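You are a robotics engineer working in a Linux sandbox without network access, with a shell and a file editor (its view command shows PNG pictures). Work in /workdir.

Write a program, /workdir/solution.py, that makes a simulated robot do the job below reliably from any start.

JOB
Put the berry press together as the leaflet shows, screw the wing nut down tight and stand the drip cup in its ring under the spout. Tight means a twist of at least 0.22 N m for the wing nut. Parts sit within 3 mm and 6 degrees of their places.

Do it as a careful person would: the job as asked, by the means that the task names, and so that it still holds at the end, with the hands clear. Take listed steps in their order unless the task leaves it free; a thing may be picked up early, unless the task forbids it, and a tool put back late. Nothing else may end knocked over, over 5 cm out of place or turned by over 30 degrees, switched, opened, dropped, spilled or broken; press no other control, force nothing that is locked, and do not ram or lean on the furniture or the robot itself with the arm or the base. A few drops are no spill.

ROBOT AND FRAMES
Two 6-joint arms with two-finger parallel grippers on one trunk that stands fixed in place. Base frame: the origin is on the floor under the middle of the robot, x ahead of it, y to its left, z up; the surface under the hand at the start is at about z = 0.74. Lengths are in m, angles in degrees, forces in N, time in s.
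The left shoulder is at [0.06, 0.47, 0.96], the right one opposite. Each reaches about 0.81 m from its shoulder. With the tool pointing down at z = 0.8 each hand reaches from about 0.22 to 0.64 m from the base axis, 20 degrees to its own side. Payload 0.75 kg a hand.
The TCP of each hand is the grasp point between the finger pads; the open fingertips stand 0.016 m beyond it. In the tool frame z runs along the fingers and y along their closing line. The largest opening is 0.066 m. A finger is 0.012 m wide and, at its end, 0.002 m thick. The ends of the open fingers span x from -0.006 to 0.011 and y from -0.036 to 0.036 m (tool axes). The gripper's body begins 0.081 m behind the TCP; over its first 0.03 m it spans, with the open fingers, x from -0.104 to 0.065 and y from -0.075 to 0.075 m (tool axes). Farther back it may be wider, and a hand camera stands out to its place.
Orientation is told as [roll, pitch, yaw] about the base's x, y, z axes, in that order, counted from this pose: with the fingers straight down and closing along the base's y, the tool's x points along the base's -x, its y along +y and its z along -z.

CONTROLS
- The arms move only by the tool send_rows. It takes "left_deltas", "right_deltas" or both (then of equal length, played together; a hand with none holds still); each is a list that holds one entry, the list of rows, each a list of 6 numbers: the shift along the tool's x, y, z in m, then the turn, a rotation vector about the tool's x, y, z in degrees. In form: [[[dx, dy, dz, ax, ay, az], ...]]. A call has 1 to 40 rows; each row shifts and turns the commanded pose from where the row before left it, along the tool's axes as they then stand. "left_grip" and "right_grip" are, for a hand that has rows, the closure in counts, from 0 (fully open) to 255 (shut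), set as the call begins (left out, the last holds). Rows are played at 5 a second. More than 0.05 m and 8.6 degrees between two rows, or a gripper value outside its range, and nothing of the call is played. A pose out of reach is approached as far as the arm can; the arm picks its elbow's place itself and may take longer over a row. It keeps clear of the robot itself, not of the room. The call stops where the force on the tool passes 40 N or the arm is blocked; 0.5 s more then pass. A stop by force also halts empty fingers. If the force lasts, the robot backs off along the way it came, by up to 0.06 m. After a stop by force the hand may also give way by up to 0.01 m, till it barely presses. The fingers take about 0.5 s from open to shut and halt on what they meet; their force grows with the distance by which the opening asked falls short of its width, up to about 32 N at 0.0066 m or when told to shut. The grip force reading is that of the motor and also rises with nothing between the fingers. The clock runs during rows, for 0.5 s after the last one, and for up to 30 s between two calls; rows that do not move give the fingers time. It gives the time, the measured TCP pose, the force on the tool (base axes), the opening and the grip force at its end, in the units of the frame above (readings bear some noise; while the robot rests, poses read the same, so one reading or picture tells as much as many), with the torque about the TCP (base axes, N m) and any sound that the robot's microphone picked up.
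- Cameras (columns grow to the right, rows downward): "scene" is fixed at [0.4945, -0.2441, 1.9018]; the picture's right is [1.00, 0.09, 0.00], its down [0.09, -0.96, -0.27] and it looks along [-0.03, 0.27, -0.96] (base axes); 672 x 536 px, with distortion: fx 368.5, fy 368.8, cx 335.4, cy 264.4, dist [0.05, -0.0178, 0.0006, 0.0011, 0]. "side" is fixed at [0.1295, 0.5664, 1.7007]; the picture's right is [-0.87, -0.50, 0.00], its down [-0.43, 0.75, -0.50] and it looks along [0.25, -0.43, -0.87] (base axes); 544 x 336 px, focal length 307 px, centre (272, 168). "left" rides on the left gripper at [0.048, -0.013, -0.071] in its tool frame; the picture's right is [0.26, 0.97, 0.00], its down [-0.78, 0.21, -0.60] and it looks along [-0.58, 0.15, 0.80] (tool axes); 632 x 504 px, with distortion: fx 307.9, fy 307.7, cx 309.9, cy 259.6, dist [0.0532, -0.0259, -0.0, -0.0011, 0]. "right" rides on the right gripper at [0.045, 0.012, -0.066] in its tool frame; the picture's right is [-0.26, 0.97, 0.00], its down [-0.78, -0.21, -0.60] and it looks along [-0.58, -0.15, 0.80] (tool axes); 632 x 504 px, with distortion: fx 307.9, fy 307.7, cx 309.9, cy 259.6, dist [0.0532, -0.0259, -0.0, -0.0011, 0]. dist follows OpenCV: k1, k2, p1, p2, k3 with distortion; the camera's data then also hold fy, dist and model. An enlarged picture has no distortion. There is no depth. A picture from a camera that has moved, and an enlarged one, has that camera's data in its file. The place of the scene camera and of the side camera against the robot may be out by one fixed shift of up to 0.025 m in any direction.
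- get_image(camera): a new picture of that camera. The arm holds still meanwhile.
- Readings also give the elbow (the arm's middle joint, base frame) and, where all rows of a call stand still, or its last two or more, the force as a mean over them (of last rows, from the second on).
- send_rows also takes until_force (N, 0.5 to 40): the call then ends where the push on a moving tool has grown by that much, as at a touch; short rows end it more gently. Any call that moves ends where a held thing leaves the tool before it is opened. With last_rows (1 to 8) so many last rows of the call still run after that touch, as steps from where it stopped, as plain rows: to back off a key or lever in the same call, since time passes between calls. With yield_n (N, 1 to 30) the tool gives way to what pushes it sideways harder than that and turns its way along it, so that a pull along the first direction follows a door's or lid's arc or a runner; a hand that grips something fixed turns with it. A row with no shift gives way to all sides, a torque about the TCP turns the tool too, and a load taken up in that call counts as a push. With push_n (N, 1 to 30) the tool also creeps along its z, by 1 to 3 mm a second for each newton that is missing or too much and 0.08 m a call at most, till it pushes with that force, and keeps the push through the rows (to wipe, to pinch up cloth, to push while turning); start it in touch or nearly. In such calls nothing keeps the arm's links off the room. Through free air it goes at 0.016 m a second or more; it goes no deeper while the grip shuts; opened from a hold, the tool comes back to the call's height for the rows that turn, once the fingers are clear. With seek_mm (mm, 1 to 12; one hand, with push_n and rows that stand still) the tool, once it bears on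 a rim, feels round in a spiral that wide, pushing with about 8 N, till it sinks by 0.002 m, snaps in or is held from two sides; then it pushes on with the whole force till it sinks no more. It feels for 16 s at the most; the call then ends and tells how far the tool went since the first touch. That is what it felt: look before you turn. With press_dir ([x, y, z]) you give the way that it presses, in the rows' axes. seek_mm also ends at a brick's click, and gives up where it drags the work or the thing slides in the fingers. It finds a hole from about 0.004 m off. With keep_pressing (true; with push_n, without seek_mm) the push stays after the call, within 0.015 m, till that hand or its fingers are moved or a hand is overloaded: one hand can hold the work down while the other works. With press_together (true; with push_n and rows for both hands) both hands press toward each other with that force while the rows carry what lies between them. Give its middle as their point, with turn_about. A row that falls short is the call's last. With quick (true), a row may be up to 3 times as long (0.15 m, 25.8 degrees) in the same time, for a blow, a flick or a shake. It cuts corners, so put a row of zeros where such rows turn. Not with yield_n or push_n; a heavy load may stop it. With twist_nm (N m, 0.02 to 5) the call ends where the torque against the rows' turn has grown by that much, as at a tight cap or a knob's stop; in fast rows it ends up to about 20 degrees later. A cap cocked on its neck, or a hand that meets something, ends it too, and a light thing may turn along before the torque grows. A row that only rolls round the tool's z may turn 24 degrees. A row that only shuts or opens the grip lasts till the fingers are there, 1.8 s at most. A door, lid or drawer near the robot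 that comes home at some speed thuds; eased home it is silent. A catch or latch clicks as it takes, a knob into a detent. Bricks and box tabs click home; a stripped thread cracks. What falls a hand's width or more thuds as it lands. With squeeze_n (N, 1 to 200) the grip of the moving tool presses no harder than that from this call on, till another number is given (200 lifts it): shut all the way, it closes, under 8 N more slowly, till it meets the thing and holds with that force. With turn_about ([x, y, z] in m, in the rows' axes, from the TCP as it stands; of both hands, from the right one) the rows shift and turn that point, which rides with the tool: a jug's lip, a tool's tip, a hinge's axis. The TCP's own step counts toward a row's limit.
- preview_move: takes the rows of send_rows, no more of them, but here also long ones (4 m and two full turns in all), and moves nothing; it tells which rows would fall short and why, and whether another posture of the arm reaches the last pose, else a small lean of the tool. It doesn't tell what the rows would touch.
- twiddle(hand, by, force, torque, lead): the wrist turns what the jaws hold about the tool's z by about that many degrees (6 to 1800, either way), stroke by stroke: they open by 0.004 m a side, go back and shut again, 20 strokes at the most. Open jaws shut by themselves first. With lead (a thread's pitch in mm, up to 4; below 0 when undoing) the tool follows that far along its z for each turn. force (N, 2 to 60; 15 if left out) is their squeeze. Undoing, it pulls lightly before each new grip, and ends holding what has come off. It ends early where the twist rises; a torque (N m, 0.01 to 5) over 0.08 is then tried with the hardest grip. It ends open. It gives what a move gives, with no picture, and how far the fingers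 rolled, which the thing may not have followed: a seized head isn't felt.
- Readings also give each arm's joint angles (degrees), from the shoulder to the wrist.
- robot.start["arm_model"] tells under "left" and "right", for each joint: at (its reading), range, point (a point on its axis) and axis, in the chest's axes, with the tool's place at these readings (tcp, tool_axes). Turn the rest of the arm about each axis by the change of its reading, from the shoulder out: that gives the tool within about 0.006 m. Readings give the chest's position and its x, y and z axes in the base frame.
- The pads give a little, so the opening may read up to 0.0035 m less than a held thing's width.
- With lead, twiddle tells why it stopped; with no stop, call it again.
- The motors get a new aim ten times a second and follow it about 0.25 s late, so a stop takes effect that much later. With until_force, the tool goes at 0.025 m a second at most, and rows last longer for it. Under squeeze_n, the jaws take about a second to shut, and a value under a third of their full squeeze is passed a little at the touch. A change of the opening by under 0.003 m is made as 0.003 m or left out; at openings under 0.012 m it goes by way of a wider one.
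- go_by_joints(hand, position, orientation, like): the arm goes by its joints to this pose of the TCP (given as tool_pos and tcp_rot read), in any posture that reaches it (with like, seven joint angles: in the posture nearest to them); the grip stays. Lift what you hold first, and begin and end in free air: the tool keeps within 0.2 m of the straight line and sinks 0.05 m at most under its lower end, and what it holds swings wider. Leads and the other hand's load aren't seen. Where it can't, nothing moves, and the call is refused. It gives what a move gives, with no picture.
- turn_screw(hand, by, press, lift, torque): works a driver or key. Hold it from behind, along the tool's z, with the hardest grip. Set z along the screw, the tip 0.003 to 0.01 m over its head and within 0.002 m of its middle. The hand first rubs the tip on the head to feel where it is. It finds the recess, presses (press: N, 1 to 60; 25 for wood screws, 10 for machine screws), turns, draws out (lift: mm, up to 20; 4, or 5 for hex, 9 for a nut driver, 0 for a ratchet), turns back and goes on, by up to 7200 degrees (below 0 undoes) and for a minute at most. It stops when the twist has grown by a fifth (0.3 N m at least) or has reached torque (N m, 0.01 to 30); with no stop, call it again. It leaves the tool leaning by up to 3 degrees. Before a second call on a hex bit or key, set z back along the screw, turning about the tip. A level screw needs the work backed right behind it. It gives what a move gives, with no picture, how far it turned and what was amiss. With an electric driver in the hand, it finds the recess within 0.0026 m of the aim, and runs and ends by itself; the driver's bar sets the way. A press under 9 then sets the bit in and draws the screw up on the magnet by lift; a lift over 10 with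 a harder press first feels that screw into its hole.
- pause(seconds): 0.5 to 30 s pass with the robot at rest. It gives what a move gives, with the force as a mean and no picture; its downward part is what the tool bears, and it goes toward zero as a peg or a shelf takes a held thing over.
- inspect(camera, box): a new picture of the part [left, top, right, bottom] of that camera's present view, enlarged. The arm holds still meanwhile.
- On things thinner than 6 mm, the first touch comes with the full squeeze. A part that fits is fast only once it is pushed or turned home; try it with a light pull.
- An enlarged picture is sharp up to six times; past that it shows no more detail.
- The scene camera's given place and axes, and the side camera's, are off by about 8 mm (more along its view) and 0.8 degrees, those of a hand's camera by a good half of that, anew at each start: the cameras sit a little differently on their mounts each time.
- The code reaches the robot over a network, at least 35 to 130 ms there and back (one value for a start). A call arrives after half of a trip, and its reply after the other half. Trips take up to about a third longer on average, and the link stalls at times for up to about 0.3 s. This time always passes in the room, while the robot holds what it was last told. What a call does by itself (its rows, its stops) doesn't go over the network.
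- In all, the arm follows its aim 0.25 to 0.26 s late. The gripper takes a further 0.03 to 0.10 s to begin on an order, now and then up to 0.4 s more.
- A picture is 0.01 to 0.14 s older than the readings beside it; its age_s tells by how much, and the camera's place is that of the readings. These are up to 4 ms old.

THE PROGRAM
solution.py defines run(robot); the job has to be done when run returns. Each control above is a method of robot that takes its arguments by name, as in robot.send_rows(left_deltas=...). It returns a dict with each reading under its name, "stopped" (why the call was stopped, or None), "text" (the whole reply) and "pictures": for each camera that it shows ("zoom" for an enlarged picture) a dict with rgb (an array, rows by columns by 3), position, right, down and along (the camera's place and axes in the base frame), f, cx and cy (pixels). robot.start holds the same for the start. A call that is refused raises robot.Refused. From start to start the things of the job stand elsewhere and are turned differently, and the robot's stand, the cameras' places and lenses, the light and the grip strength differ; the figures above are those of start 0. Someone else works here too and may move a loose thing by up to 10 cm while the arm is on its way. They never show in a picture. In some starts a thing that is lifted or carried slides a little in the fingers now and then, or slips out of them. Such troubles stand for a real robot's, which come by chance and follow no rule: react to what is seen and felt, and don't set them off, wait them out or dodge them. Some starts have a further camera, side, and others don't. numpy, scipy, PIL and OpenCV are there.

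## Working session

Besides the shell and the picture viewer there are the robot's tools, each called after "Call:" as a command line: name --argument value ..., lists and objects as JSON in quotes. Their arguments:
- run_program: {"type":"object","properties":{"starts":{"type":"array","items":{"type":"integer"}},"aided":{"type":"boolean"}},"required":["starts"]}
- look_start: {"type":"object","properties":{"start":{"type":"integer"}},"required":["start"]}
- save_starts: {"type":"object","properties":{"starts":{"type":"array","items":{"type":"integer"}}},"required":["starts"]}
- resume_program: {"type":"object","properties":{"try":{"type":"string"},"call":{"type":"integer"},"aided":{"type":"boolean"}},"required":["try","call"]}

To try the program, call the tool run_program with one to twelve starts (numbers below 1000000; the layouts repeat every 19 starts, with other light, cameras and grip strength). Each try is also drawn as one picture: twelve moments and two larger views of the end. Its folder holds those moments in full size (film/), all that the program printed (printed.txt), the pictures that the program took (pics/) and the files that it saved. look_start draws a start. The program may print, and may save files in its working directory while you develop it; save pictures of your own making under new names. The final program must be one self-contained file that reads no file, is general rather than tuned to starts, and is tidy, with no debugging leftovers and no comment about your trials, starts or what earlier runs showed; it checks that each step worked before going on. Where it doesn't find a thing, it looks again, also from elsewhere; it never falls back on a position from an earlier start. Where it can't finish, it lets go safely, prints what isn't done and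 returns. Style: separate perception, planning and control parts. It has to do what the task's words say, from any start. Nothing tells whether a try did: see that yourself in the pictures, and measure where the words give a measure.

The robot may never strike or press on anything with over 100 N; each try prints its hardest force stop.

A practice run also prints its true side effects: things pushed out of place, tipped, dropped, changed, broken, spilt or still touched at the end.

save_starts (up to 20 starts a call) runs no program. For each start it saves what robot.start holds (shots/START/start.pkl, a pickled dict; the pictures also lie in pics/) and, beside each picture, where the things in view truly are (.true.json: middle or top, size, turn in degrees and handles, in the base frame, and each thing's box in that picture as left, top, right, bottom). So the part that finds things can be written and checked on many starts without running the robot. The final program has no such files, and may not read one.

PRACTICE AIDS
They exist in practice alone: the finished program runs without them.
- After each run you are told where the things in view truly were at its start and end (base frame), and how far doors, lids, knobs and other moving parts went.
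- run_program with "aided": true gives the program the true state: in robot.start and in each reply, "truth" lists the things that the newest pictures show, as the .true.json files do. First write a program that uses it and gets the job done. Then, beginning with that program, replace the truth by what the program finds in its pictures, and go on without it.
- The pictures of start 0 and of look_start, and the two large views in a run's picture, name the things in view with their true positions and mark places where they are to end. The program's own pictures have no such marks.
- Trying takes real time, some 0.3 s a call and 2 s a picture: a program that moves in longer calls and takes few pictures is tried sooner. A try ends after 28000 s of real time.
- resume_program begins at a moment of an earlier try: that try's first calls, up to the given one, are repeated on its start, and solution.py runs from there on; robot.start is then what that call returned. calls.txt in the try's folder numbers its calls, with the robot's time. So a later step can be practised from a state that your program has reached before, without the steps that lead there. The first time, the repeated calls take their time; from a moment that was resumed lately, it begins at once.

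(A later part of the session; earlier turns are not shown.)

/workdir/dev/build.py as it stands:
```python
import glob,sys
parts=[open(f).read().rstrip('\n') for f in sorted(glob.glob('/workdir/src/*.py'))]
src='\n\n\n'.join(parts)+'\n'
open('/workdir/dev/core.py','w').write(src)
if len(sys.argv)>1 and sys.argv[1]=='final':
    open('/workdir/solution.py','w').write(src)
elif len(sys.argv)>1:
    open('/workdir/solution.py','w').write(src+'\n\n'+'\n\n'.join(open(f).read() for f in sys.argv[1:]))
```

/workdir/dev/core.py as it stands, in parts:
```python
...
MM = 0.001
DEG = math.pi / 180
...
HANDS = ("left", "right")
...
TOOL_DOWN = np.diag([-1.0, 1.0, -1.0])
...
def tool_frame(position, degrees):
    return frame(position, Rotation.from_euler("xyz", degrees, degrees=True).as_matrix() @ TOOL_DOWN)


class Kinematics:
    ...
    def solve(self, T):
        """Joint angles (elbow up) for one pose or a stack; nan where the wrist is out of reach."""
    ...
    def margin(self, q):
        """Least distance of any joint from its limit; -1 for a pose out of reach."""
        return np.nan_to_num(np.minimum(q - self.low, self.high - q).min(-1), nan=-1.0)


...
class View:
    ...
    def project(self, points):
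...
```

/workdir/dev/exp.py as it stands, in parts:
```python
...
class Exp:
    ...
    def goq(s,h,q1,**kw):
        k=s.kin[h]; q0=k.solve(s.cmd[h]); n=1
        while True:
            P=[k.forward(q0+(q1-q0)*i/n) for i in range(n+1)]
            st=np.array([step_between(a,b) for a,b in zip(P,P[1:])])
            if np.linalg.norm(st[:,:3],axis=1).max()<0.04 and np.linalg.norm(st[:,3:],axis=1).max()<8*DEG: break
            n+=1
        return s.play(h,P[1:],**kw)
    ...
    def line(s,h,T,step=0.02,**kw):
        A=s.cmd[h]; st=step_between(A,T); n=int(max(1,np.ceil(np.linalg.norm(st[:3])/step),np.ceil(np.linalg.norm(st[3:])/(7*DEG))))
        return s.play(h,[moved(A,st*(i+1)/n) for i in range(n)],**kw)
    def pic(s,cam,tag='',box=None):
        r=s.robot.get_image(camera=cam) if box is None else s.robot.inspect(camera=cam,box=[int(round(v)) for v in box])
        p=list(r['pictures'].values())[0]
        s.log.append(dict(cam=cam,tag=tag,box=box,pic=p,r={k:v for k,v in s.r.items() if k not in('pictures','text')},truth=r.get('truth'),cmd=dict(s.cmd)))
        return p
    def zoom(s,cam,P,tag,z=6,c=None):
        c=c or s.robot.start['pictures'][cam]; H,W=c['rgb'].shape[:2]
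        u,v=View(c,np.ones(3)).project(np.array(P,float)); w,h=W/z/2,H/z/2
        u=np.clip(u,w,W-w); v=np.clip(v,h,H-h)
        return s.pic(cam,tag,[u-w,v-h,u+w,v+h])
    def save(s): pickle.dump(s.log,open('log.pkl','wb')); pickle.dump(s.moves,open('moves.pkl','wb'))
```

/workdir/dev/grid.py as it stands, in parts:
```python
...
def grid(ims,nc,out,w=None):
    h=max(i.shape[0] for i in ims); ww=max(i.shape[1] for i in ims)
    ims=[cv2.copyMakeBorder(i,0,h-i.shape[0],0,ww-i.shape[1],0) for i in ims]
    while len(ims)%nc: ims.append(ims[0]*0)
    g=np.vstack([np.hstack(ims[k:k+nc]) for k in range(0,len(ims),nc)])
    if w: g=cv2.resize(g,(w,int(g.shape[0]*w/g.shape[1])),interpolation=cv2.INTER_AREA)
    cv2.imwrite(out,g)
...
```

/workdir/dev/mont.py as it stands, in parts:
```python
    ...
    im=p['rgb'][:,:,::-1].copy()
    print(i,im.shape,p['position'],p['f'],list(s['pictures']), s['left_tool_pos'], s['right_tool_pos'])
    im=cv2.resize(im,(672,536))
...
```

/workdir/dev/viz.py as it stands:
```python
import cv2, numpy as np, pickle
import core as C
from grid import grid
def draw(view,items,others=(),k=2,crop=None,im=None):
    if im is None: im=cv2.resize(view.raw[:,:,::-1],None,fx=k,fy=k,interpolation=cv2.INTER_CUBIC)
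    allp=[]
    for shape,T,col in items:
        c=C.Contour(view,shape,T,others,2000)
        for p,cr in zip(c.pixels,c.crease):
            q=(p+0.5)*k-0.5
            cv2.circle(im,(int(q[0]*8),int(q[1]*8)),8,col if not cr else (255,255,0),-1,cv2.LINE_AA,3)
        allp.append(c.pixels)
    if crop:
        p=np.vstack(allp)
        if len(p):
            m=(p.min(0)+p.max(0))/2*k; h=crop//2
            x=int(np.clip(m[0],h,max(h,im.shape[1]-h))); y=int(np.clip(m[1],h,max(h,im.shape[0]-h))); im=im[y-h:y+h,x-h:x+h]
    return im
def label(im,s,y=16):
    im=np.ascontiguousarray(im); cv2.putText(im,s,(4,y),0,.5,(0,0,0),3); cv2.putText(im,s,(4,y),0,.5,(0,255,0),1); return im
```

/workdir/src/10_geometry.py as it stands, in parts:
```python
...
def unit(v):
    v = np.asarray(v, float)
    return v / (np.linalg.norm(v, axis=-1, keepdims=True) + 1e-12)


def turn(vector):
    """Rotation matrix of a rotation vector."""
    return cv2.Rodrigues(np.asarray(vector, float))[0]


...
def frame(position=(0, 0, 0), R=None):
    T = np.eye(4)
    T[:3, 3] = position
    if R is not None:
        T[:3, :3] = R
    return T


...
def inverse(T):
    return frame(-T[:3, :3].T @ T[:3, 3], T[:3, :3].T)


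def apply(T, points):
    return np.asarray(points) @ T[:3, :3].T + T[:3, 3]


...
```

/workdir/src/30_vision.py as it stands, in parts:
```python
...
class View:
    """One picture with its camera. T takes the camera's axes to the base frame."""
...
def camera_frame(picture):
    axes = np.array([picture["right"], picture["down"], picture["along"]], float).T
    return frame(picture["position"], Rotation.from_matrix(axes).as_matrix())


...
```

View /workdir/start0/pics/000_scene.png

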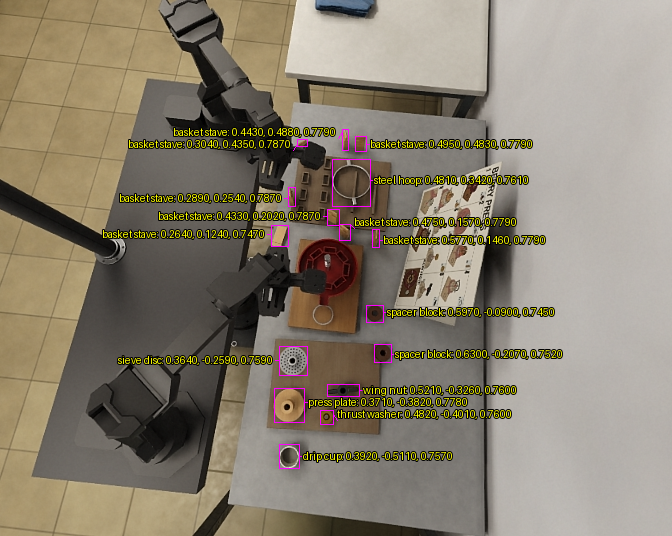

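```bash
cd /workdir && cat dev/basefit.py dev/dimfit.py dev/grid.py dev/e_cal.py; python3 -c "
import pickle
L=pickle.load(open('runs/004_start18/log.pkl','rb'))
for i,l in enumerate(L): print(i,l['cam'],l['tag'],l['box'])
print(pickle.load(open('dev/baseD2.pkl','rb')))
"
```

```text
import sys; sys.path.insert(0,'dev')
from dimfit import *
from viz import *
D=dict(R=54,a=8,b=17,w=2.5,zp=90,zf=76,ro=88,ri=84,zr=96,zb=70,rs=8,zs=205,xr=132,rr0=27.7,rr1=31,zring=22,zboard=18,x0=-85,x1=177,y0=98,sp=112,sw=14,zsp=88,zsb=70,rt=6.5)
def make(d):
    globals().update(d)
    S=[]
    for k in range(8):
        y=k*np.pi/4
        S+=[box((R-a-w,R-a),(-b-w,b+w),(zf,zp),y),box((R+a,R+a+w),(-b-w,b+w),(zf,zp),y),box((R-a,R+a),(b,b+w),(zf,zp),y),box((R-a,R+a),(-b-w,-b),(zf,zp),y)]
    S+=[tube(ri,ro,zb,zr),tube(0,ri+1,zb,zf),box((ro-1,sp),(sw-3,sw),(zsb,zsp)),box((ro-1,sp),(-sw,3-sw),(zsb,zsp))]
    return Shape({'red':S,'steel':[tube(0,rs,120,zs-1.5),tube(0,rt,200,zs),tube(rr0,rr1,zboard,zring,xr)],'wood':[box((x0,x1),(-y0,y0),(0,zboard))],None:[tube(0,rs,zf,121)]},4*MM,lambda p:~((p[:,0]>80)&(p[:,0]<89)&(abs(p[:,1])<16))&(abs(p[:,2]-120)>1))
if __name__=='__main__':
    sh=make(D); obs=[]
    for run,B in (('006_start18',[0.437,0.02]),('006_start7',[.381,-.025]),('006_start3',[.387,.07])):
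        L=pickle.load(open(f'runs/{run}/log.pkl','rb')); T0=upright([*B,0.74],-np.pi/2)
        for l in L:
            if l['tag']=='basezoom':
                v=mkview(l)
                s,T=slide_search(v,sh,[T0],0.04,level=False)[0]
                f=refine(v,sh,T0,spread(0.02,0.06),start=T,reach=20)
                f=refine(v,sh,T0,spread(0.02,0.06),start=f.T,reach=8)
                st=step_between(T0,f.T); print(round(s,2),round(f.quality,2),round(f.seen,2),(st[:3]*1000).round(1),(st[3:]/DEG).round(1))
                if f.quality>0.45: obs.append([v,f.T,spread(0.02,0.06),()])
    free=[k for k in D if k not in('R','zp','zf')]
    for r in range(2): D=dimfit(make,D,free,obs)
    sh=make(D); pickle.dump(D,open('dev/baseD.pkl','wb'))
    grid([draw(o[0],[(sh,o[1],(0,255,0))],k=1.5) for o in obs[1:9:2]],2,'dev/a.png')
from core import *
from scipy.spatial import cKDTree
def dimfit(make,D,free,obs,iters=6,widths=(3,2,1.5,1,1,.8,.8,.8),prior=None):
    """obs: list of [view,T,cov,others]"""
    D=dict(D); D0=dict(D)
    for it in range(iters):
        sh=make(D); eps=0.002
        shs=[make({**D,k:D[k]+eps}) for k in free]
        A=np.eye(len(free))/3.**2; b=np.array([(D0[k]-D[k])/3.**2 for k in free]); back=[]; rs=[]
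        w=widths[min(it,len(widths)-1)]
        for o in obs:
            v,T,cov,oth=o[:4]
            c=Contour(v,sh,T,oth,3000)
            if len(c)<10: back.append(None); continue
            J=c.jacobian(v,T[:3,3]); eye=apply(inverse(T),v.eye)
            Jd=[]
            for s2 in shs:
                P=s2.edges(eye)[:,:3]; d,i=cKDTree(P).query(c.local); dP=np.where((d<2e-5)[:,None],P[i]-c.local,0)
                Jd.append(((dP@T[:3,:3].T)*J[:,:3]).sum(1)/eps)
            Jd=np.array(Jd).T
            ww=w*max(1,v.scale(T[:3,3])/1500) if it<3 else w
            off,wt=c.candidates(v,int(3*ww+2)); sup=wt*np.exp(-.5*(off/ww)**2); t=np.take_along_axis(off,sup.argmax(1)[:,None],1)[:,0]; W=sup.max(1)*4
            H=(J.T*W)@J+np.linalg.inv(cov); g=(J.T*W)@t; Hd=(J.T*W)@Jd
            if len(o)>4: g=g+np.linalg.inv(cov)@step_between(T,o[4])
            A+=(Jd.T*W)@Jd-Hd.T@np.linalg.solve(H,Hd); b+=(Jd.T*W)@t-Hd.T@np.linalg.solve(H,g); back.append((H,g,Hd)); rs.append(np.mean((abs(t)<1)&(W>.8)))
        d=np.linalg.solve(A,b)
        for k,x in zip(free,d): D[k]+=x
        for o,bk in zip(obs,back):
            if bk: H,g,Hd=bk; o[1]=moved(o[1],np.linalg.solve(H,g-Hd@d))
    sg=np.sqrt(np.diag(np.linalg.inv(A)))
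    print(np.mean(rs).round(2),' '.join(f'{k}={D[k]:.2f}({s:.2f})' for k,s in zip(free,sg)))
    return D
def mkview(l):
    v=View(l['pic'],white_point(l['pic']['rgb']))
    if l['cam'] in HANDS:
        m=(v.colour_map('black')>0.5).astype(np.uint8); m=cv2.morphologyEx(m,cv2.MORPH_OPEN,np.ones((7,7)))
        v.usable=cv2.dilate(m,np.ones((7,7)))==0
    return v
import pickle,cv2,numpy as np,sys
def grid(ims,nc,out,w=None):
    h=max(i.shape[0] for i in ims); ww=max(i.shape[1] for i in ims)
    ims=[cv2.copyMakeBorder(i,0,h-i.shape[0],0,ww-i.shape[1],0) for i in ims]
    while len(ims)%nc: ims.append(ims[0]*0)
    g=np.vstack([np.hstack(ims[k:k+nc]) for k in range(0,len(ims),nc)])
    if w: g=cv2.resize(g,(w,int(g.shape[0]*w/g.shape[1])),interpolation=cv2.INTER_AREA)
    cv2.imwrite(out,g)
if __name__=='__main__':
    L=pickle.load(open(sys.argv[1]+'/log.pkl','rb'))
    if len(sys.argv)==2:
        for i,l in enumerate(L): print(i,l['cam'],l['tag'],l['pic']['rgb'].shape,l['pic']['f'])
    else:
        idx=eval(sys.argv[2]); ims=[]
        for i in idx:
            im=L[i]['pic']['rgb'][:,:,::-1].copy(); cv2.putText(im,str(i),(5,20),0,.7,(0,255,0),2); ims.append(im)
        grid(ims,int(sys.argv[3]),'dev/a.png',int(sys.argv[4]) if len(sys.argv)>4 else None)
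def run(robot):
    e=Exp(robot); rng=np.random.default_rng(1)
    v=View(robot.start['pictures']['scene'],white_point(robot.start['pictures']['scene']['rgb']))
    m=(v.colour_map('red')>0.5).astype(np.uint8); n,lab,st,cen=cv2.connectedComponentsWithStats(cv2.morphologyEx(m,cv2.MORPH_CLOSE,np.ones((5,5)))); B=v.at_height(cen[1+np.argmax(st[1:,4])],0.83)[0]
    print(B)
    park={'left':np.radians([20,-25,95,0,100,0]),'right':np.radians([-20,-25,95,0,100,0])}
    for h in HANDS: e.goq(h,park[h])
    e.pic('scene','all'); e.zoom('scene',B,'base',5)
    for h in HANDS:
        k=e.kin[h]; c=robot.start['pictures'][h]; E=inverse(tool_frame(robot.start[h+'_tool_pos'],robot.start[h+'_tcp_rot']))@camera_frame(c)
        Q=[]
        while len(Q)<30:
            p=np.array([rng.uniform(0.22,0.58),B[1]+rng.uniform(-.35,.35),rng.uniform(1.0,1.15)])
            a=rng.uniform(0,2*np.pi); T=frame(p,turn(np.array([np.cos(a),np.sin(a),0])*rng.uniform(0,50)*DEG)@turn(Z*rng.uniform(-np.pi,np.pi))@TOOL_DOWN)
            q=k.solve(T)
            if k.margin(q)<8*DEG or q[4]<25*DEG or abs(q[3])>80*DEG: continue
            v.T=T@E; v.focal=np.array([308.,308]); v.centre=np.array([310,260.]); u=v.project(B)
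            if not(v.depth(B)>0.15 and 230<u[0]<400 and 90<u[1]<260 and v.depth(B)<0.42): continue
            Q.append(q)
        Q=np.array(Q); cur=k.solve(e.cmd[h]); first=True
        while len(Q):
            i=np.argmin(np.abs(Q-cur).max(1)); q=Q[i]; Q=np.delete(Q,i,0)
            low=min(k.forward(cur+(q-cur)*t)[2,3] for t in np.linspace(0,1,12))
            if low<0.99:
                mid=(cur+q)/2; mid[1]-=20*DEG; mid[2]+=10*DEG; e.goq(h,mid,hold=0)
            e.goq(h,q); cur=q
            c=e.pic(h,'base')
            if len(Q)%8==0:
                v2=View(c,np.ones(3)); e.zoom(h,B,'basezoom',2.2,c)
        e.goq(h,np.r_[cur[0],park[h][1:]]); e.goq(h,park[h])
        for g in (0,60,120,180,255,0):
            e.play(h,[],grip=g,hold=5); e.pic(h,'fingers')
    e.save()
0 scene all None
1 side all None
2 scene base [np.float64(306.02454354406285), np.float64(223.31709930857764), np.float64(418.02454354406285), np.float64(312.650432641911)]
3 scene board [np.float64(246.06797635081557), np.float64(194.3914801862653), np.float64(438.06797635081557), np.float64(347.5343373291224)]
4 scene sieve disc [np.float64(170.1211251771515), np.float64(183.66606890276316), np.float64(282.1211251771515), np.float64(272.9994022360965)]
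5 scene basket stave [np.float64(314.81466490489197), np.float64(160.30033211249864), np.float64(426.81466490489197), np.float64(249.63366544583195)]
6 scene basket stave [np.float64(422.9792775460228), np.float64(155.9599445373244), np.float64(534.9792775460228), np.float64(245.2932778706577)]
7 scene basket stave [np.float64(430.31675296770476), np.float64(179.33368672236557), np.float64(542.3167529677048), np.float64(268.6670200556989)]
8 scene basket stave [np.float64(502.22166748769325), np.float64(153.58061685788357), np.float64(614.2216674876933), np.float64(242.91395019121688)]
9 scene basket stave [np.float64(531.400496502563), np.float64(185.54529557021488), np.float64(643.400496502563), np.float64(274.8786289035482)]
10 scene basket stave [np.float64(401.10357964351414), np.float64(215.52667671719084), np.float64(513.1035796435142), np.float64(304.8600100505242)]
11 scene basket stave [np.float64(533.8533389397595), np.float64(153.20797030903185), np.float64(645.8533389397595), np.float64(242.54130364236516)]
12 scene basket stave [np.float64(365.37611610766106), np.float64(161.73075484434085), np.float64(477.37611610766106), np.float64(251.06408817767417)]
13 scene steel hoop [np.float64(462.1942293066138), np.float64(300.2518720813225), np.float64(574.1942293066138), np.float64(389.5852054146559)]
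14 scene press plate [np.float64(116.40358029203884), np.float64(180.72794069235587), np.float64(228.40358029203884), np.float64(270.0612740256892)]
15 scene spacer block [np.float64(62.14162376861307), np.float64(189.12807799950946), np.float64(174.14162376861307), np.float64(278.4614113328428)]
16 scene spacer block [np.float64(143.9544994969334), np.float64(233.3957495788895), np.float64(255.9544994969334), np.float64(322.72908291222285)]
17 scene thrust washer [np.float64(105.7160686858175), np.float64(234.3999742718033), np.float64(217.7160686858175), np.float64(323.73330760513664)]
18 scene drip cup [np.float64(28.15005339758258), np.float64(246.8444031009511), np.float64(140.15005339758258), np.float64(336.17773643428444)]
19 scene wing nut [np.float64(132.14695280055975), np.float64(389.8090798611337), np.float64(244.14695280055975), np.float64(479.14241319446705)]
20 side base [np.float64(224.49100856963148), np.float64(131.16826976838533), np.float64(315.15767523629813), np.float64(187.16826976838533)]
21 side board [np.float64(197.93904528013894), np.float64(121.88462001996353), np.float64(353.3676167087104), np.float64(217.88462001996353)]
22 side sieve disc [np.float64(248.27742442394336), np.float64(188.06833784026605), np.float64(338.94409109061), np.float64(244.06833784026605)]
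23 side basket stave [np.float64(191.89086739254031), np.float64(146.596571353785), np.float64(282.557534059207), np.float64(202.596571353785)]
24 side basket stave [np.float64(162.77566175921868), np.float64(120.31089658649185), np.float64(253.44232842588536), np.float64(176.31089658649185)]
25 side basket stave [np.float64(171.7337478147415), np.float64(115.45540908386414), np.float64(262.4004144814082), np.float64(171.45540908386414)]
26 side basket stave [np.float64(144.34381385874698), np.float64(104.62890162399597), np.float64(235.01048052541367), np.float64(160.62890162399597)]
27 side basket stave [np.float64(151.89812241917375), np.float64(96.8197510114786), np.float64(242.56478908584043), np.float64(152.81975101147862)]
28 side basket stave [np.float64(194.6011724155629), np.float64(116.45774218194978), np.float64(285.26783908222956), np.float64(172.45774218194978)]
29 side basket stave [np.float64(137.1605987416218), np.float64(100.1389419518425), np.float64(227.8272654082885), np.float64(156.1389419518425)]
30 side basket stave [np.float64(179.00923520475845), np.float64(133.95720111740224), np.float64(269.67590187142514), np.float64(189.95720111740224)]
31 side steel hoop [np.float64(212.1314432373168), np.float64(99.38152456191781), np.float64(302.79810990398346), np.float64(155.38152456191781)]
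32 side press plate [np.float64(267.5625051193751), np.float64(201.1742450358904), np.float64(358.2291717860417), np.float64(257.1742450358904)]
33 side spacer block [np.float64(293.6820365607564), np.float64(228.86987532824992), np.float64(384.348703227423), np.float64(284.8698753282499)]
34 side spacer block [np.float64(280.6029693118278), np.float64(186.04637118143273), np.float64(371.2696359784944), np.float64(242.04637118143273)]
35 side thrust washer [np.float64(295.9815662857101), np.float64(196.0649909155309), np.float64(386.6482329523767), np.float64(252.0649909155309)]
36 side drip cup [np.float64(334.42664446557586), np.float64(220.3767981939113), np.float64(425.0933111322425), np.float64(276.3767981939113)]
37 side wing nut [np.float64(343.5964023804043), np.float64(157.37809916621828), np.float64(434.2630690470709), np.float64(213.37809916621828)]
38 left base None
39 left base None
40 left base None
41 left base None
42 left base None
43 left base None
44 left base None
45 left base None
46 left base None
47 left base None
48 left base None
49 left base None
50 left base None
{'R': 54.54, 'a': np.float64(6.651814883394025), 'b': np.float64(15.547672173794801), 'w': np.float64(4.004009703699622), 'zp': 90, 'zf': 76.76, 'ro': np.float64(88.79484281453487), 'ri': np.float64(84.8487305510472), 'zr': np.float64(93.62851248311921), 'zb': np.float64(80.40308209620707), 'rs': np.float64(8.771901852937768), 'zs': np.float64(205.103705689103), 'xr': np.float64(131.98504090433013), 'rr0': np.float64(26.94643082983472), 'rr1': np.float64(31.976177543922663), 'zring': np.float64(23.828699794865894), 'zboard': np.float64(19.10705143694655), 'x0': np.float64(-95.3208994967528), 'x1': np.float64(177.98966695311893), 'y0': np.float64(103.48921111476818), 'sp': np.float64(110.27850379924554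), 'sw': np.float64(13.903411605066365), 'zsp': np.float64(87.22047326887981), 'zsb': np.float64(72.5559787861782), 'rt': np.float64(8.43152296135823)}
```

```bash
cd /workdir && python3 dev/grid.py runs/004_start18 "[2,4,5,13,14,16,17,18,19,22,31,32,35,37,20]" 5 1900
```

```text
(no output)
```

View /workdir/dev/a.png

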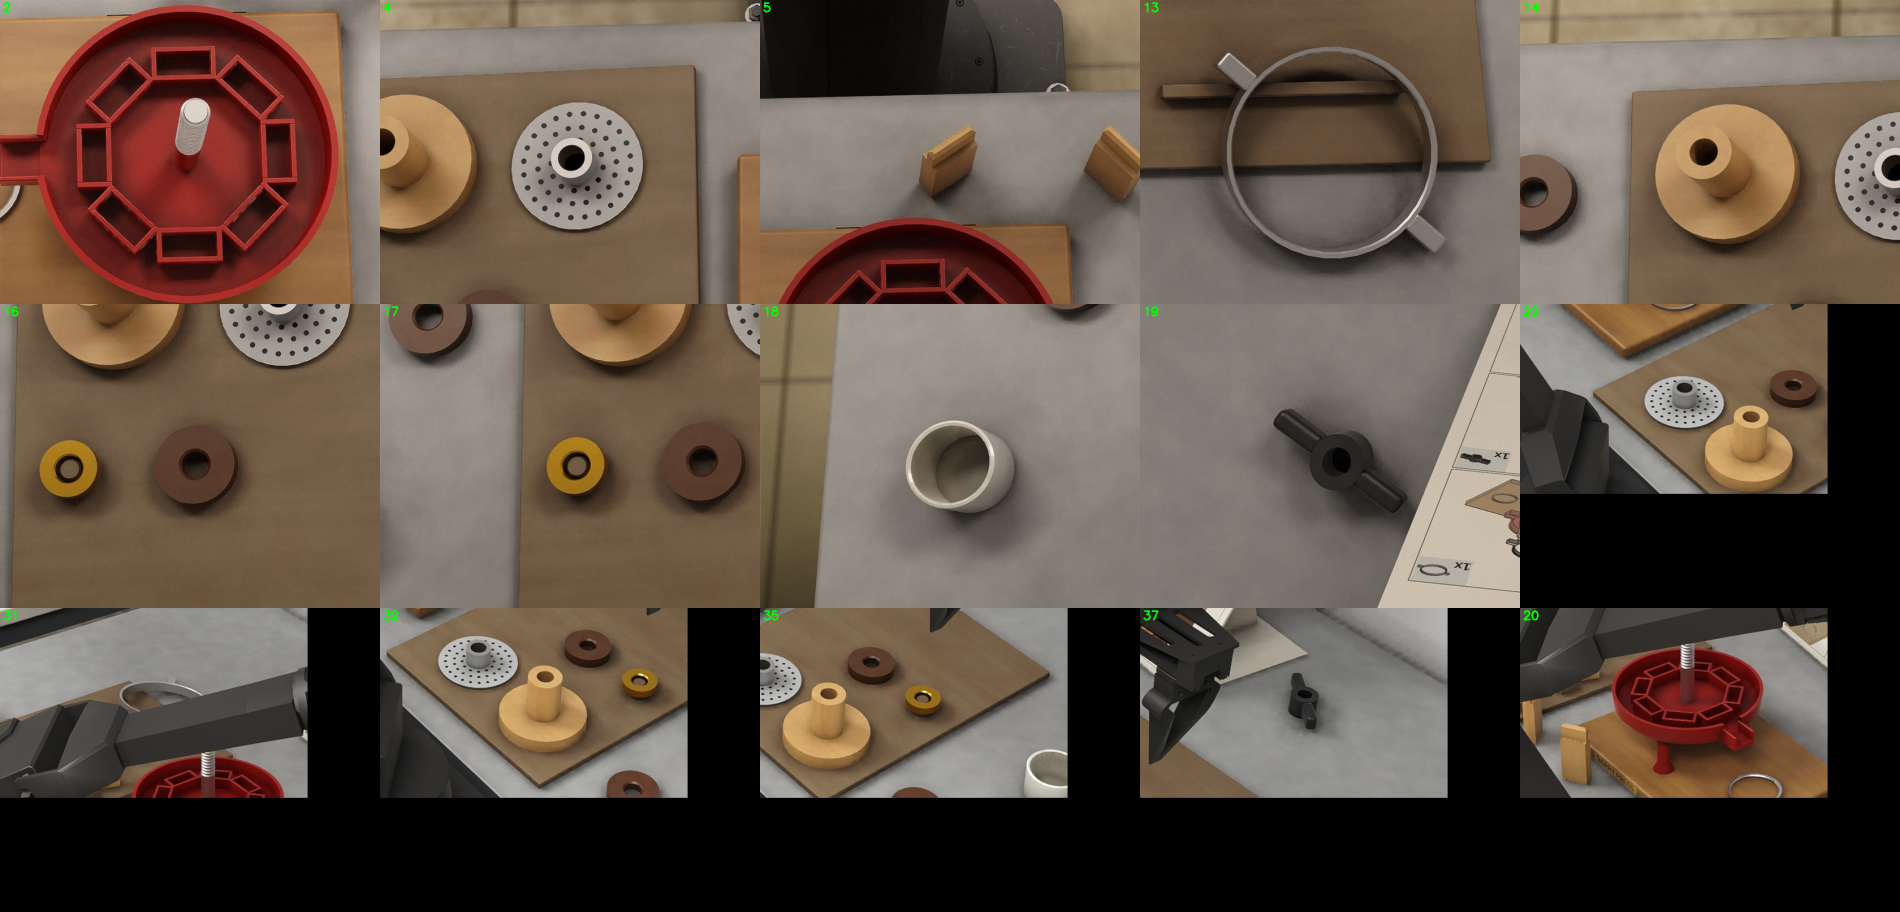

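```bash
cd /workdir && python3 -c "
import pickle,cv2,sys
sys.path.insert(0,'dev')
from grid import grid
ims=[]
for run in ('006_start18','006_start7'):
  L=pickle.load(open(f'runs/{run}/log.pkl','rb'))
  F=[l for l in L if l['tag']=='fingers']
  print([(l['cam'],l['r'][l['cam']+'_width']) for l in F])
  for i in (0,2,4) if run[-1]=='8' else (6,8,10):
    im=F[i]['pic']['rgb'][:,:,::-1]; ims.append(((im/255.)**0.6*255).astype('uint8'))
grid(ims,3,'dev/a.png')
"
```

```text
[('left', 0.066), ('left', 0.05), ('left', 0.035), ('left', 0.019), ('left', 0.0), ('left', 0.066), ('right', 0.066), ('right', 0.05), ('right', 0.035), ('right', 0.019), ('right', 0.0), ('right', 0.066)]
[('left', 0.0659), ('left', 0.0499), ('left', 0.0351), ('left', 0.0191), ('left', 0.0), ('left', 0.0659), ('right', 0.0659), ('right', 0.0499), ('right', 0.0351), ('right', 0.0191), ('right', 0.0), ('right', 0.0659)]
```

View /workdir/dev/a.png

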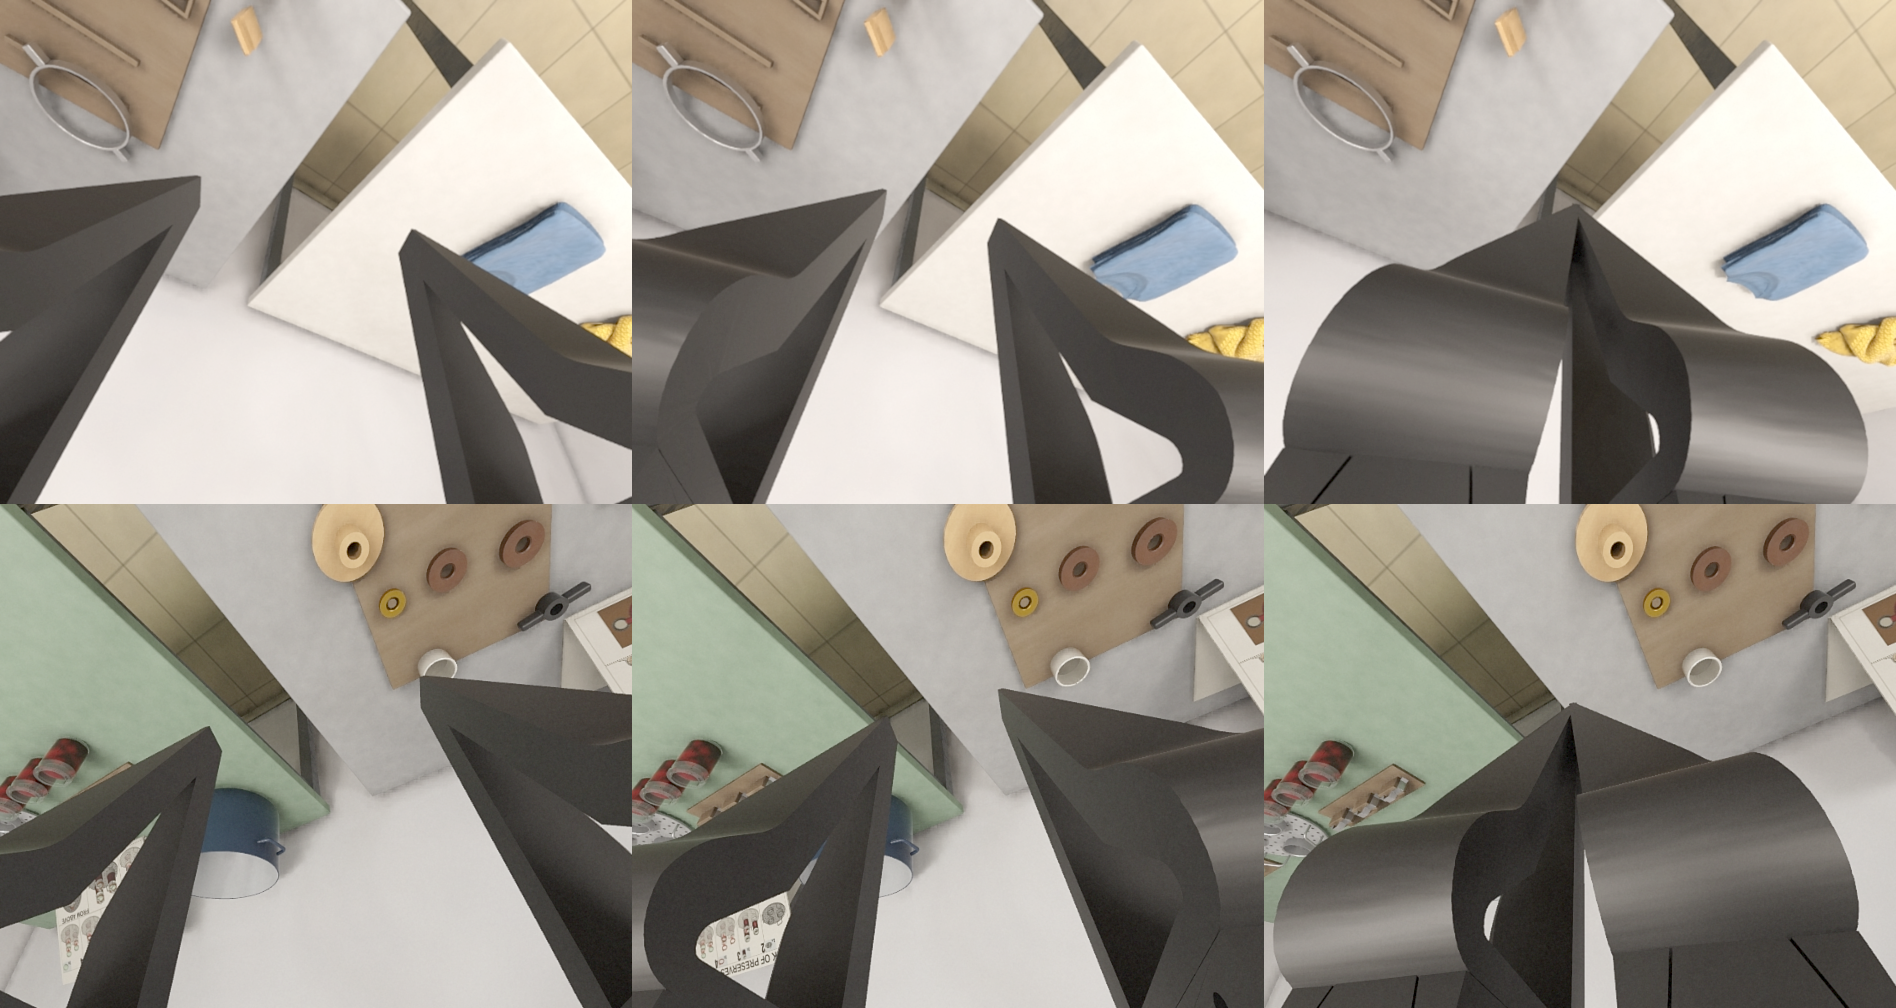

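```bash
cd /workdir && cat > dev/e_parts.py <<'EOF'
def run(robot):
    e=Exp(robot); rng=np.random.default_rng(1)
    park={'left':np.radians([20,-25,95,0,100,0]),'right':np.radians([-20,-25,95,0,100,0])}
    for h in HANDS: e.goq(h,park[h])
    e.pic('scene','all'); tr=e.log[-1]['truth']
    print([ (k,type(v)) for k,v in tr[0].items()] if isinstance(tr,list) else tr)
    h='left'; k=e.kin[h]; eye=np.array(robot.start['pictures']['scene']['position'])
    p=np.array([0.5,0.05,1.12]); out=unit((p-k.shoulder)*[1,1,0]); los=unit(p-eye)
    z=unit(out-los*(out@los)); x=-los; R0=np.c_[x,np.cross(z,x),z]
    for roll,g in ((0,0),(0,255),(90,255),(-90,255),(-170,255),(-170,0)):
        T=frame(p,R0@turn(Z*roll*DEG)); q=k.solve(T); print(np.degrees(q).round(),k.margin(q))
        e.goq(h,q,grip=g,hold=5); e.zoom('scene',p-z*0.08,'grip%d'%roll,4.5)
    e.goq(h,park[h])
    seen=set()
    for t in tr:
        n=t['name']
        if n in seen and n!='basket stave': continue
        if n=='basket stave' and sum(l['tag']==n for l in e.log)>=14: continue
        seen.add(n); P=np.array(t.get('middle',t.get('centre',t.get('position'))))
        h=min(HANDS,key=lambda h:np.linalg.norm((P-e.kin[h].shoulder)[:2])); k=e.kin[h]
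        c=robot.start['pictures'][h]; E=inverse(tool_frame(robot.start[h+'_tool_pos'],robot.start[h+'_tcp_rot']))@camera_frame(c)
        v=View(c,np.ones(3)); Q=[]; dirs=[]; tries=0
        while len(Q)<6 and tries<40000:
            tries+=1
            a=rng.uniform(0,2*np.pi); R=turn(np.array([np.cos(a),np.sin(a),0])*rng.uniform(0,75)*DEG)@turn(Z*rng.uniform(-np.pi,np.pi))@TOOL_DOWN
            T=frame(P-R@np.array([rng.uniform(-.02,.04),0,rng.uniform(.1,.16)]),R); q=k.solve(T)
            if k.margin(q)<8*DEG or q[4]<20*DEG or abs(q[3])>100*DEG or T[2,3]<0.85 or T[0,3]>0.58: continue
            body=apply(T,np.array([[x,y,-.1] for x in(-.11,.08) for y in(-.08,.08)]))
            if body[:,2].min()<0.86 or body[:,0].max()>0.66 or np.hypot(T[0,3]-.44,T[1,3]-.02)<0.14: continue
            d=unit((T@E)[:3,3]-P)
            if d[2]>np.sin((35 if len(Q)<3 else 70)*DEG) and tries<20000: continue
            if any(d@o>np.cos((25 if tries<20000 else 10)*DEG) for o in dirs): continue
            Q.append(q); dirs.append(d)
        print(n,h,len(Q),tries)
        cur=k.solve(e.cmd[h])
        for q in Q:
            up=lambda q:np.r_[q[0],q[1]-25*DEG,q[2],q[3:]]
            e.goq(h,up(cur),hold=0); e.goq(h,up(q),hold=0); e.goq(h,q); cur=q
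            c=e.pic(h,'wide'); tt=[u for u in e.log[-1]['truth'] if u['name']==n and 'box' in u]
            if tt:
                u=min(tt,key=lambda u:np.linalg.norm(np.array(u.get('middle',u.get('centre',u.get('position'))))-P)); b=np.array(u['box'],float); m=(b[:2]+b[2:])/2
                w=max(b[2]-b[0],(b[3]-b[1])*632/504,80)*0.7; hh=w*504/632
                m=np.clip(m,[w,hh],[632-w,504-hh]); e.pic(h,n,[m[0]-w,m[1]-hh,m[0]+w,m[1]+hh]); e.log[-1]['part']=u
        e.goq(h,up(cur),hold=0); e.goq(h,park[h])
    e.save()
EOF
python3 dev/build.py dev/exp.py dev/e_parts.py; head -c 700 shots/0/pics/*scene.true.json
```

```text
{"time_s": 0.0, "things": [{"name": "sieve disc", "centre": [0.364, -0.259, 0.759], "size": [0.084, 0.084, 0.022], "yaw": -87.0, "tilt": 0, "foot_top_z": [0.748, 0.77], "box": [279, 346, 307, 375]}, {"name": "basket stave", "centre": [0.495, 0.483, 0.779], "size": [0.014, 0.032, 0.078], "yaw": 95.0, "tilt": 0, "foot_top_z": [0.74, 0.818], "box": [355, 136, 366, 151]}, {"name": "basket stave", "centre": [0.304, 0.435, 0.787], "size": [0.014, 0.032, 0.078], "yaw": 130.0, "tilt": 0, "foot_top_z": [0.748, 0.826], "box": [297, 139, 307, 146]}, {"name": "basket stave", "centre": [0.443, 0.488, 0.779], "size": [0.014, 0.032, 0.078], "yaw": -163.0, "tilt": 0, "foot_top_z": [0.74, 0.818], "box": [342
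```

Call:
run_program --starts '[0,18]' --aided true

```text
start 0: the program ran to its end; ended at 915 s after 409 calls; force stops 0; side effects: none; picture: runs/007_start0/film.png
truly, at the start (base frame, m): sieve disc middle [0.364, -0.259, 0.759], turned -87.0 degrees; basket stave middle [0.495, 0.483, 0.779], turned 95.0 degrees; basket stave middle [0.304, 0.435, 0.787], turned 130.0 degrees; basket stave middle [0.443, 0.488, 0.779], turned -163.0 degrees; basket stave middle [0.264, 0.124, 0.747], turned -60.0 degrees; basket stave middle [0.289, 0.254, 0.787], turned -168.0 degrees; basket stave middle [0.577, 0.146, 0.779], turned -1.0 degrees; basket stave middle [0.475, 0.157, 0.779], turned 58.0 degrees; basket stave middle [0.433, 0.202, 0.787], turned 66.0 degrees; steel hoop middle [0.481, 0.342, 0.761], turned -77.0 degrees; press plate middle [0.371, -0.382, 0.778], turned -87.0 degrees; spacer block middle [0.597, -0.09, 0.745], turned 79.0 degrees; spacer block middle [0.63, -0.207, 0.752], turned -165.0 degrees; thrust washer middle [0.482, -0.401, 0.76], turned -87.0 degrees; drip cup middle [0.392, -0.511, 0.757], turned -129.0 degrees; wing nut middle [0.521, -0.326, 0.76], turned -168.0 degrees
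truly, at the end (base frame, m): sieve disc middle [0.364, -0.259, 0.759], turned -87.0 degrees; basket stave middle [0.495, 0.483, 0.779], turned 95.0 degrees; basket stave middle [0.304, 0.435, 0.787], turned 130.0 degrees; basket stave middle [0.443, 0.488, 0.779], turned -163.0 degrees; basket stave middle [0.264, 0.124, 0.747], turned -60.0 degrees; basket stave middle [0.237, 0.256, 0.747], turned -2.0 degrees; basket stave middle [0.577, 0.146, 0.779], turned -1.0 degrees; basket stave middle [0.475, 0.157, 0.779], turned 58.0 degrees; basket stave middle [0.433, 0.202, 0.787], turned 66.0 degrees; steel hoop middle [0.481, 0.342, 0.761], turned -77.0 degrees; press plate middle [0.371, -0.382, 0.778], turned -87.0 degrees; spacer block middle [0.597, -0.09, 0.745], turned 79.0 degrees; spacer block middle [0.63, -0.207, 0.752], turned -165.0 degrees; thrust washer middle [0.482, -0.401, 0.76], turned -87.0 degrees; drip cup middle [0.392, -0.511, 0.757], turned -129.0 degrees; wing nut middle [0.521, -0.326, 0.76], turned -168.0 degrees
[('name', <class 'str'>), ('centre', <class 'list'>), ('size', <class 'list'>), ('yaw', <class 'float'>), ('tilt', <class 'int'>), ('foot_top_z', <class 'list'>)]
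[-45.  13.  92. 100.   5.  95.] -0.04479978105726046
[-45.  13.  92. 100.   5.  95.] -0.04479978105726046
[ -45.   13.   92.  100.    5. -175.] -0.04479978105726046
[-45.  13.  92. 100.   5.   5.] -0.04479978105726046
[-45.  13.  92. 100.   5. -75.] -0.04479978105726046
[-45.  13.  92. 100.   5. -75.] -0.04479978105726046
sieve disc right 6 3471
basket stave left 6 447
basket stave left 6 280
basket stave left 6 646
basket stave left 6 5829
basket stave left 6 76
basket stave left 6 20025
basket stave left 6 1280
basket stave left 6 508
steel hoop left 6 7755
press plate right 6 208
spacer block right 6 20231
thrust washer right 6 551
drip cup right 6 3978
wing nut right 6 1567

start 18: the program ran to its end; ended at 853 s after 386 calls; force stops 0; side effects: none; picture: runs/007_start18/film.png
truly, at the start (base frame, m): sieve disc middle [0.337, -0.263, 0.759], turned -6.0 degrees; basket stave middle [0.296, 0.047, 0.779], turned -147.0 degrees; basket stave middle [0.293, 0.274, 0.787], turned 2.0 degrees; basket stave middle [0.344, 0.286, 0.787], turned 68.0 degrees; basket stave middle [0.291, 0.439, 0.787], turned 171.0 degrees; basket stave middle [0.359, 0.496, 0.779], turned 143.0 degrees; basket stave middle [0.42, 0.221, 0.787], turned 72.0 degrees; basket stave middle [0.289, 0.508, 0.779], turned 88.0 degrees; basket stave middle [0.301, 0.154, 0.779], turned -46.0 degrees; steel hoop middle [0.593, 0.341, 0.759], turned 48.0 degrees; press plate middle [0.334, -0.372, 0.778], turned -89.0 degrees; spacer block middle [0.342, -0.497, 0.745], turned -143.0 degrees; spacer block middle [0.443, -0.317, 0.753], turned -89.0 degrees; thrust washer middle [0.445, -0.395, 0.76], turned -89.0 degrees; drip cup middle [0.468, -0.555,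 0.757], turned 167.0 degrees; wing nut middle [0.759, -0.33, 0.752], turned -126.0 degrees
truly, at the end (base frame, m): sieve disc middle [0.337, -0.263, 0.759], turned -6.0 degrees; basket stave middle [0.296, 0.047, 0.779], turned -147.0 degrees; basket stave middle [0.293, 0.274, 0.787], turned 2.0 degrees; basket stave middle [0.344, 0.286, 0.787], turned 68.0 degrees; basket stave middle [0.291, 0.439, 0.787], turned 171.0 degrees; basket stave middle [0.359, 0.496, 0.779], turned 143.0 degrees; basket stave middle [0.42, 0.221, 0.787], turned 72.0 degrees; basket stave middle [0.289, 0.508, 0.779], turned 88.0 degrees; basket stave middle [0.301, 0.154, 0.779], turned -46.0 degrees; steel hoop middle [0.593, 0.341, 0.759], turned 48.0 degrees; press plate middle [0.334, -0.372, 0.778], turned -89.0 degrees; spacer block middle [0.342, -0.497, 0.745], turned -143.0 degrees; spacer block middle [0.443, -0.317, 0.753], turned -89.0 degrees; thrust washer middle [0.445, -0.395, 0.76], turned -89.0 degrees; drip cup middle [0.468, -0.555, 0.757], turned 167.0 degrees; wing nut middle [0.759, -0.33, 0.752], turned -126.0 degrees
[('name', <class 'str'>), ('centre', <class 'list'>), ('size', <class 'list'>), ('yaw', <class 'float'>), ('tilt', <class 'int'>), ('foot_top_z', <class 'list'>)]
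[ -43.   13.   93. -168.    4.  -15.] -0.06900059526282941
[ -43.   13.   93. -168.    4.  -15.] -0.06900059526282941
[ -43.   13.   93. -168.    4.   75.] -0.06900059526282941
[ -43.   13.   93. -168.    4. -105.] -0.06900059526282941
[ -43.   13.   93. -168.    4.  175.] -0.06900059526282941
[ -43.   13.   93. -168.    4.  175.] -0.06900059526282941
sieve disc right 6 3076
basket stave left 6 782
basket stave left 6 119
basket stave left 6 333
basket stave left 6 446
basket stave left 6 324
basket stave left 6 290
basket stave left 6 393
basket stave left 6 1377
steel hoop left 6 4792
press plate right 6 625
spacer block right 6 14042
thrust washer right 6 2542
drip cup right 6 2274
wing nut right 0 40000
```

```bash
cd /workdir && python3 dev/grid.py runs/007_start0 "[1,2,3,4,5,6]" 3 1900; python3 dev/grid.py runs/007_start0 | grep -v wide | awk '{printf "%s:%s ",$1,$3}'
```

```text
0:all 1:grip0 2:grip0 3:grip90 4:grip-90 5:grip-170 6:grip-170 
```

View /workdir/dev/a.png

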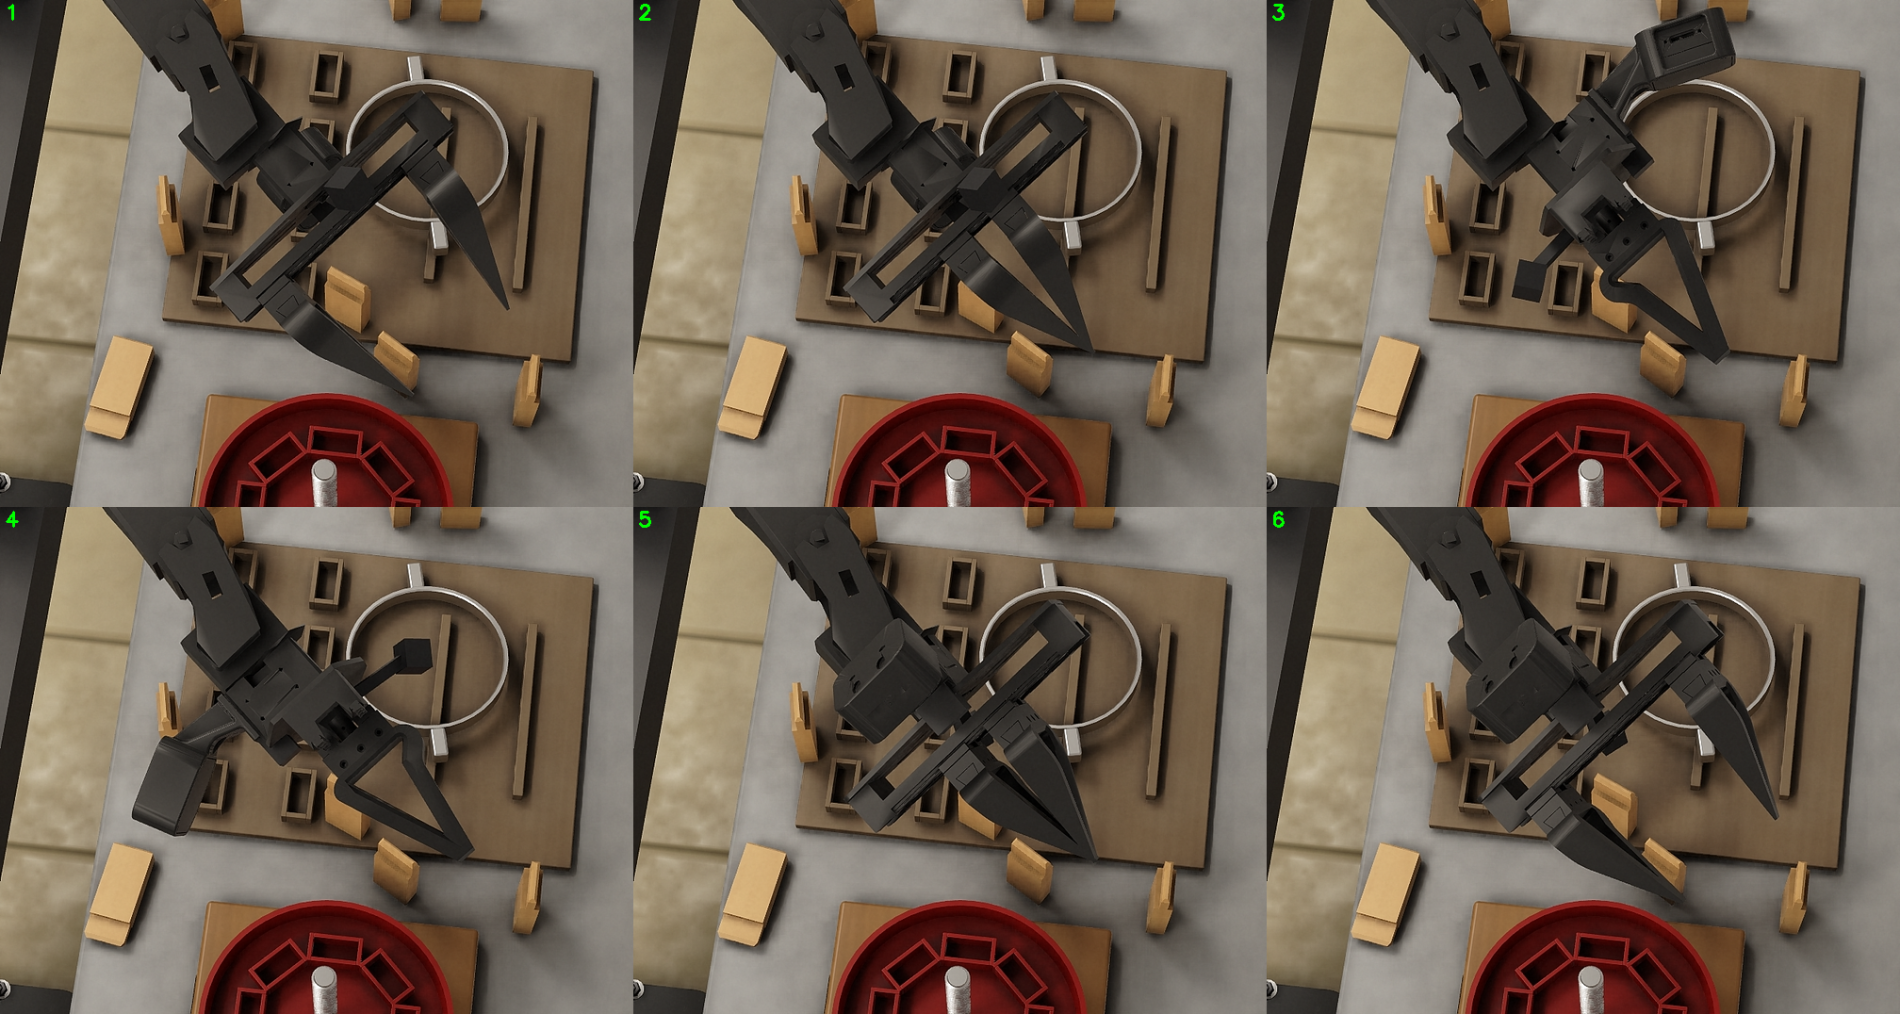

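```bash
cd /workdir && cat > dev/rect.py <<'EOF'
import sys; sys.path.insert(0,'dev')
from viz import *
from core import *
L=pickle.load(open('runs/007_start0/log.pkl','rb'))
ims=[]
for i,ax in ((2,1),(3,0),(4,0),(6,1)):
    l=L[i]; v=View(l['pic'],np.ones(3)); T=tool_frame(l['r']['left_tool_pos'],l['r']['left_tcp_rot'])
    k=3; a=np.arange(-140*k,140*k)/k; z=np.arange(-220*k,40*k)/k
    P=np.zeros((len(z),len(a),3)); P[...,ax]=a[None]; P[...,2]=z[:,None]
    im=cv2.remap(v.raw[:,:,::-1].copy(),v.project(apply(T,P*MM)).astype('f4'),None,cv2.INTER_CUBIC)
    im=((im/255.)**0.6*255).astype('uint8')
    for g in range(-140,141,20): cv2.line(im,((g+140)*k,0),((g+140)*k,9999),(0,160,0) if g else (0,0,255),1); cv2.putText(im,str(g),((g+140)*k+2,12),0,.4,(255,0,0))
    for g in range(-220,41,20): cv2.line(im,(0,(g+220)*k),(9999,(g+220)*k),(0,160,0) if g else (0,0,255),1); cv2.putText(im,str(g),(2,(g+220)*k-2),0,.4,(255,0,0))
    ims.append(im); print(apply(inverse(T),v.eye))
grid(ims,2,'dev/a.png')
EOF
python3 dev/rect.py
```

```text
[ 0.83714207  0.00159636 -0.0030871 ]
[ 2.06748787e-03 -8.34983719e-01  4.17384386e-04]
[-0.00160725  0.83481509  0.00138452]
[-8.21827974e-01  1.48005339e-01 -5.75016395e-04]
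```

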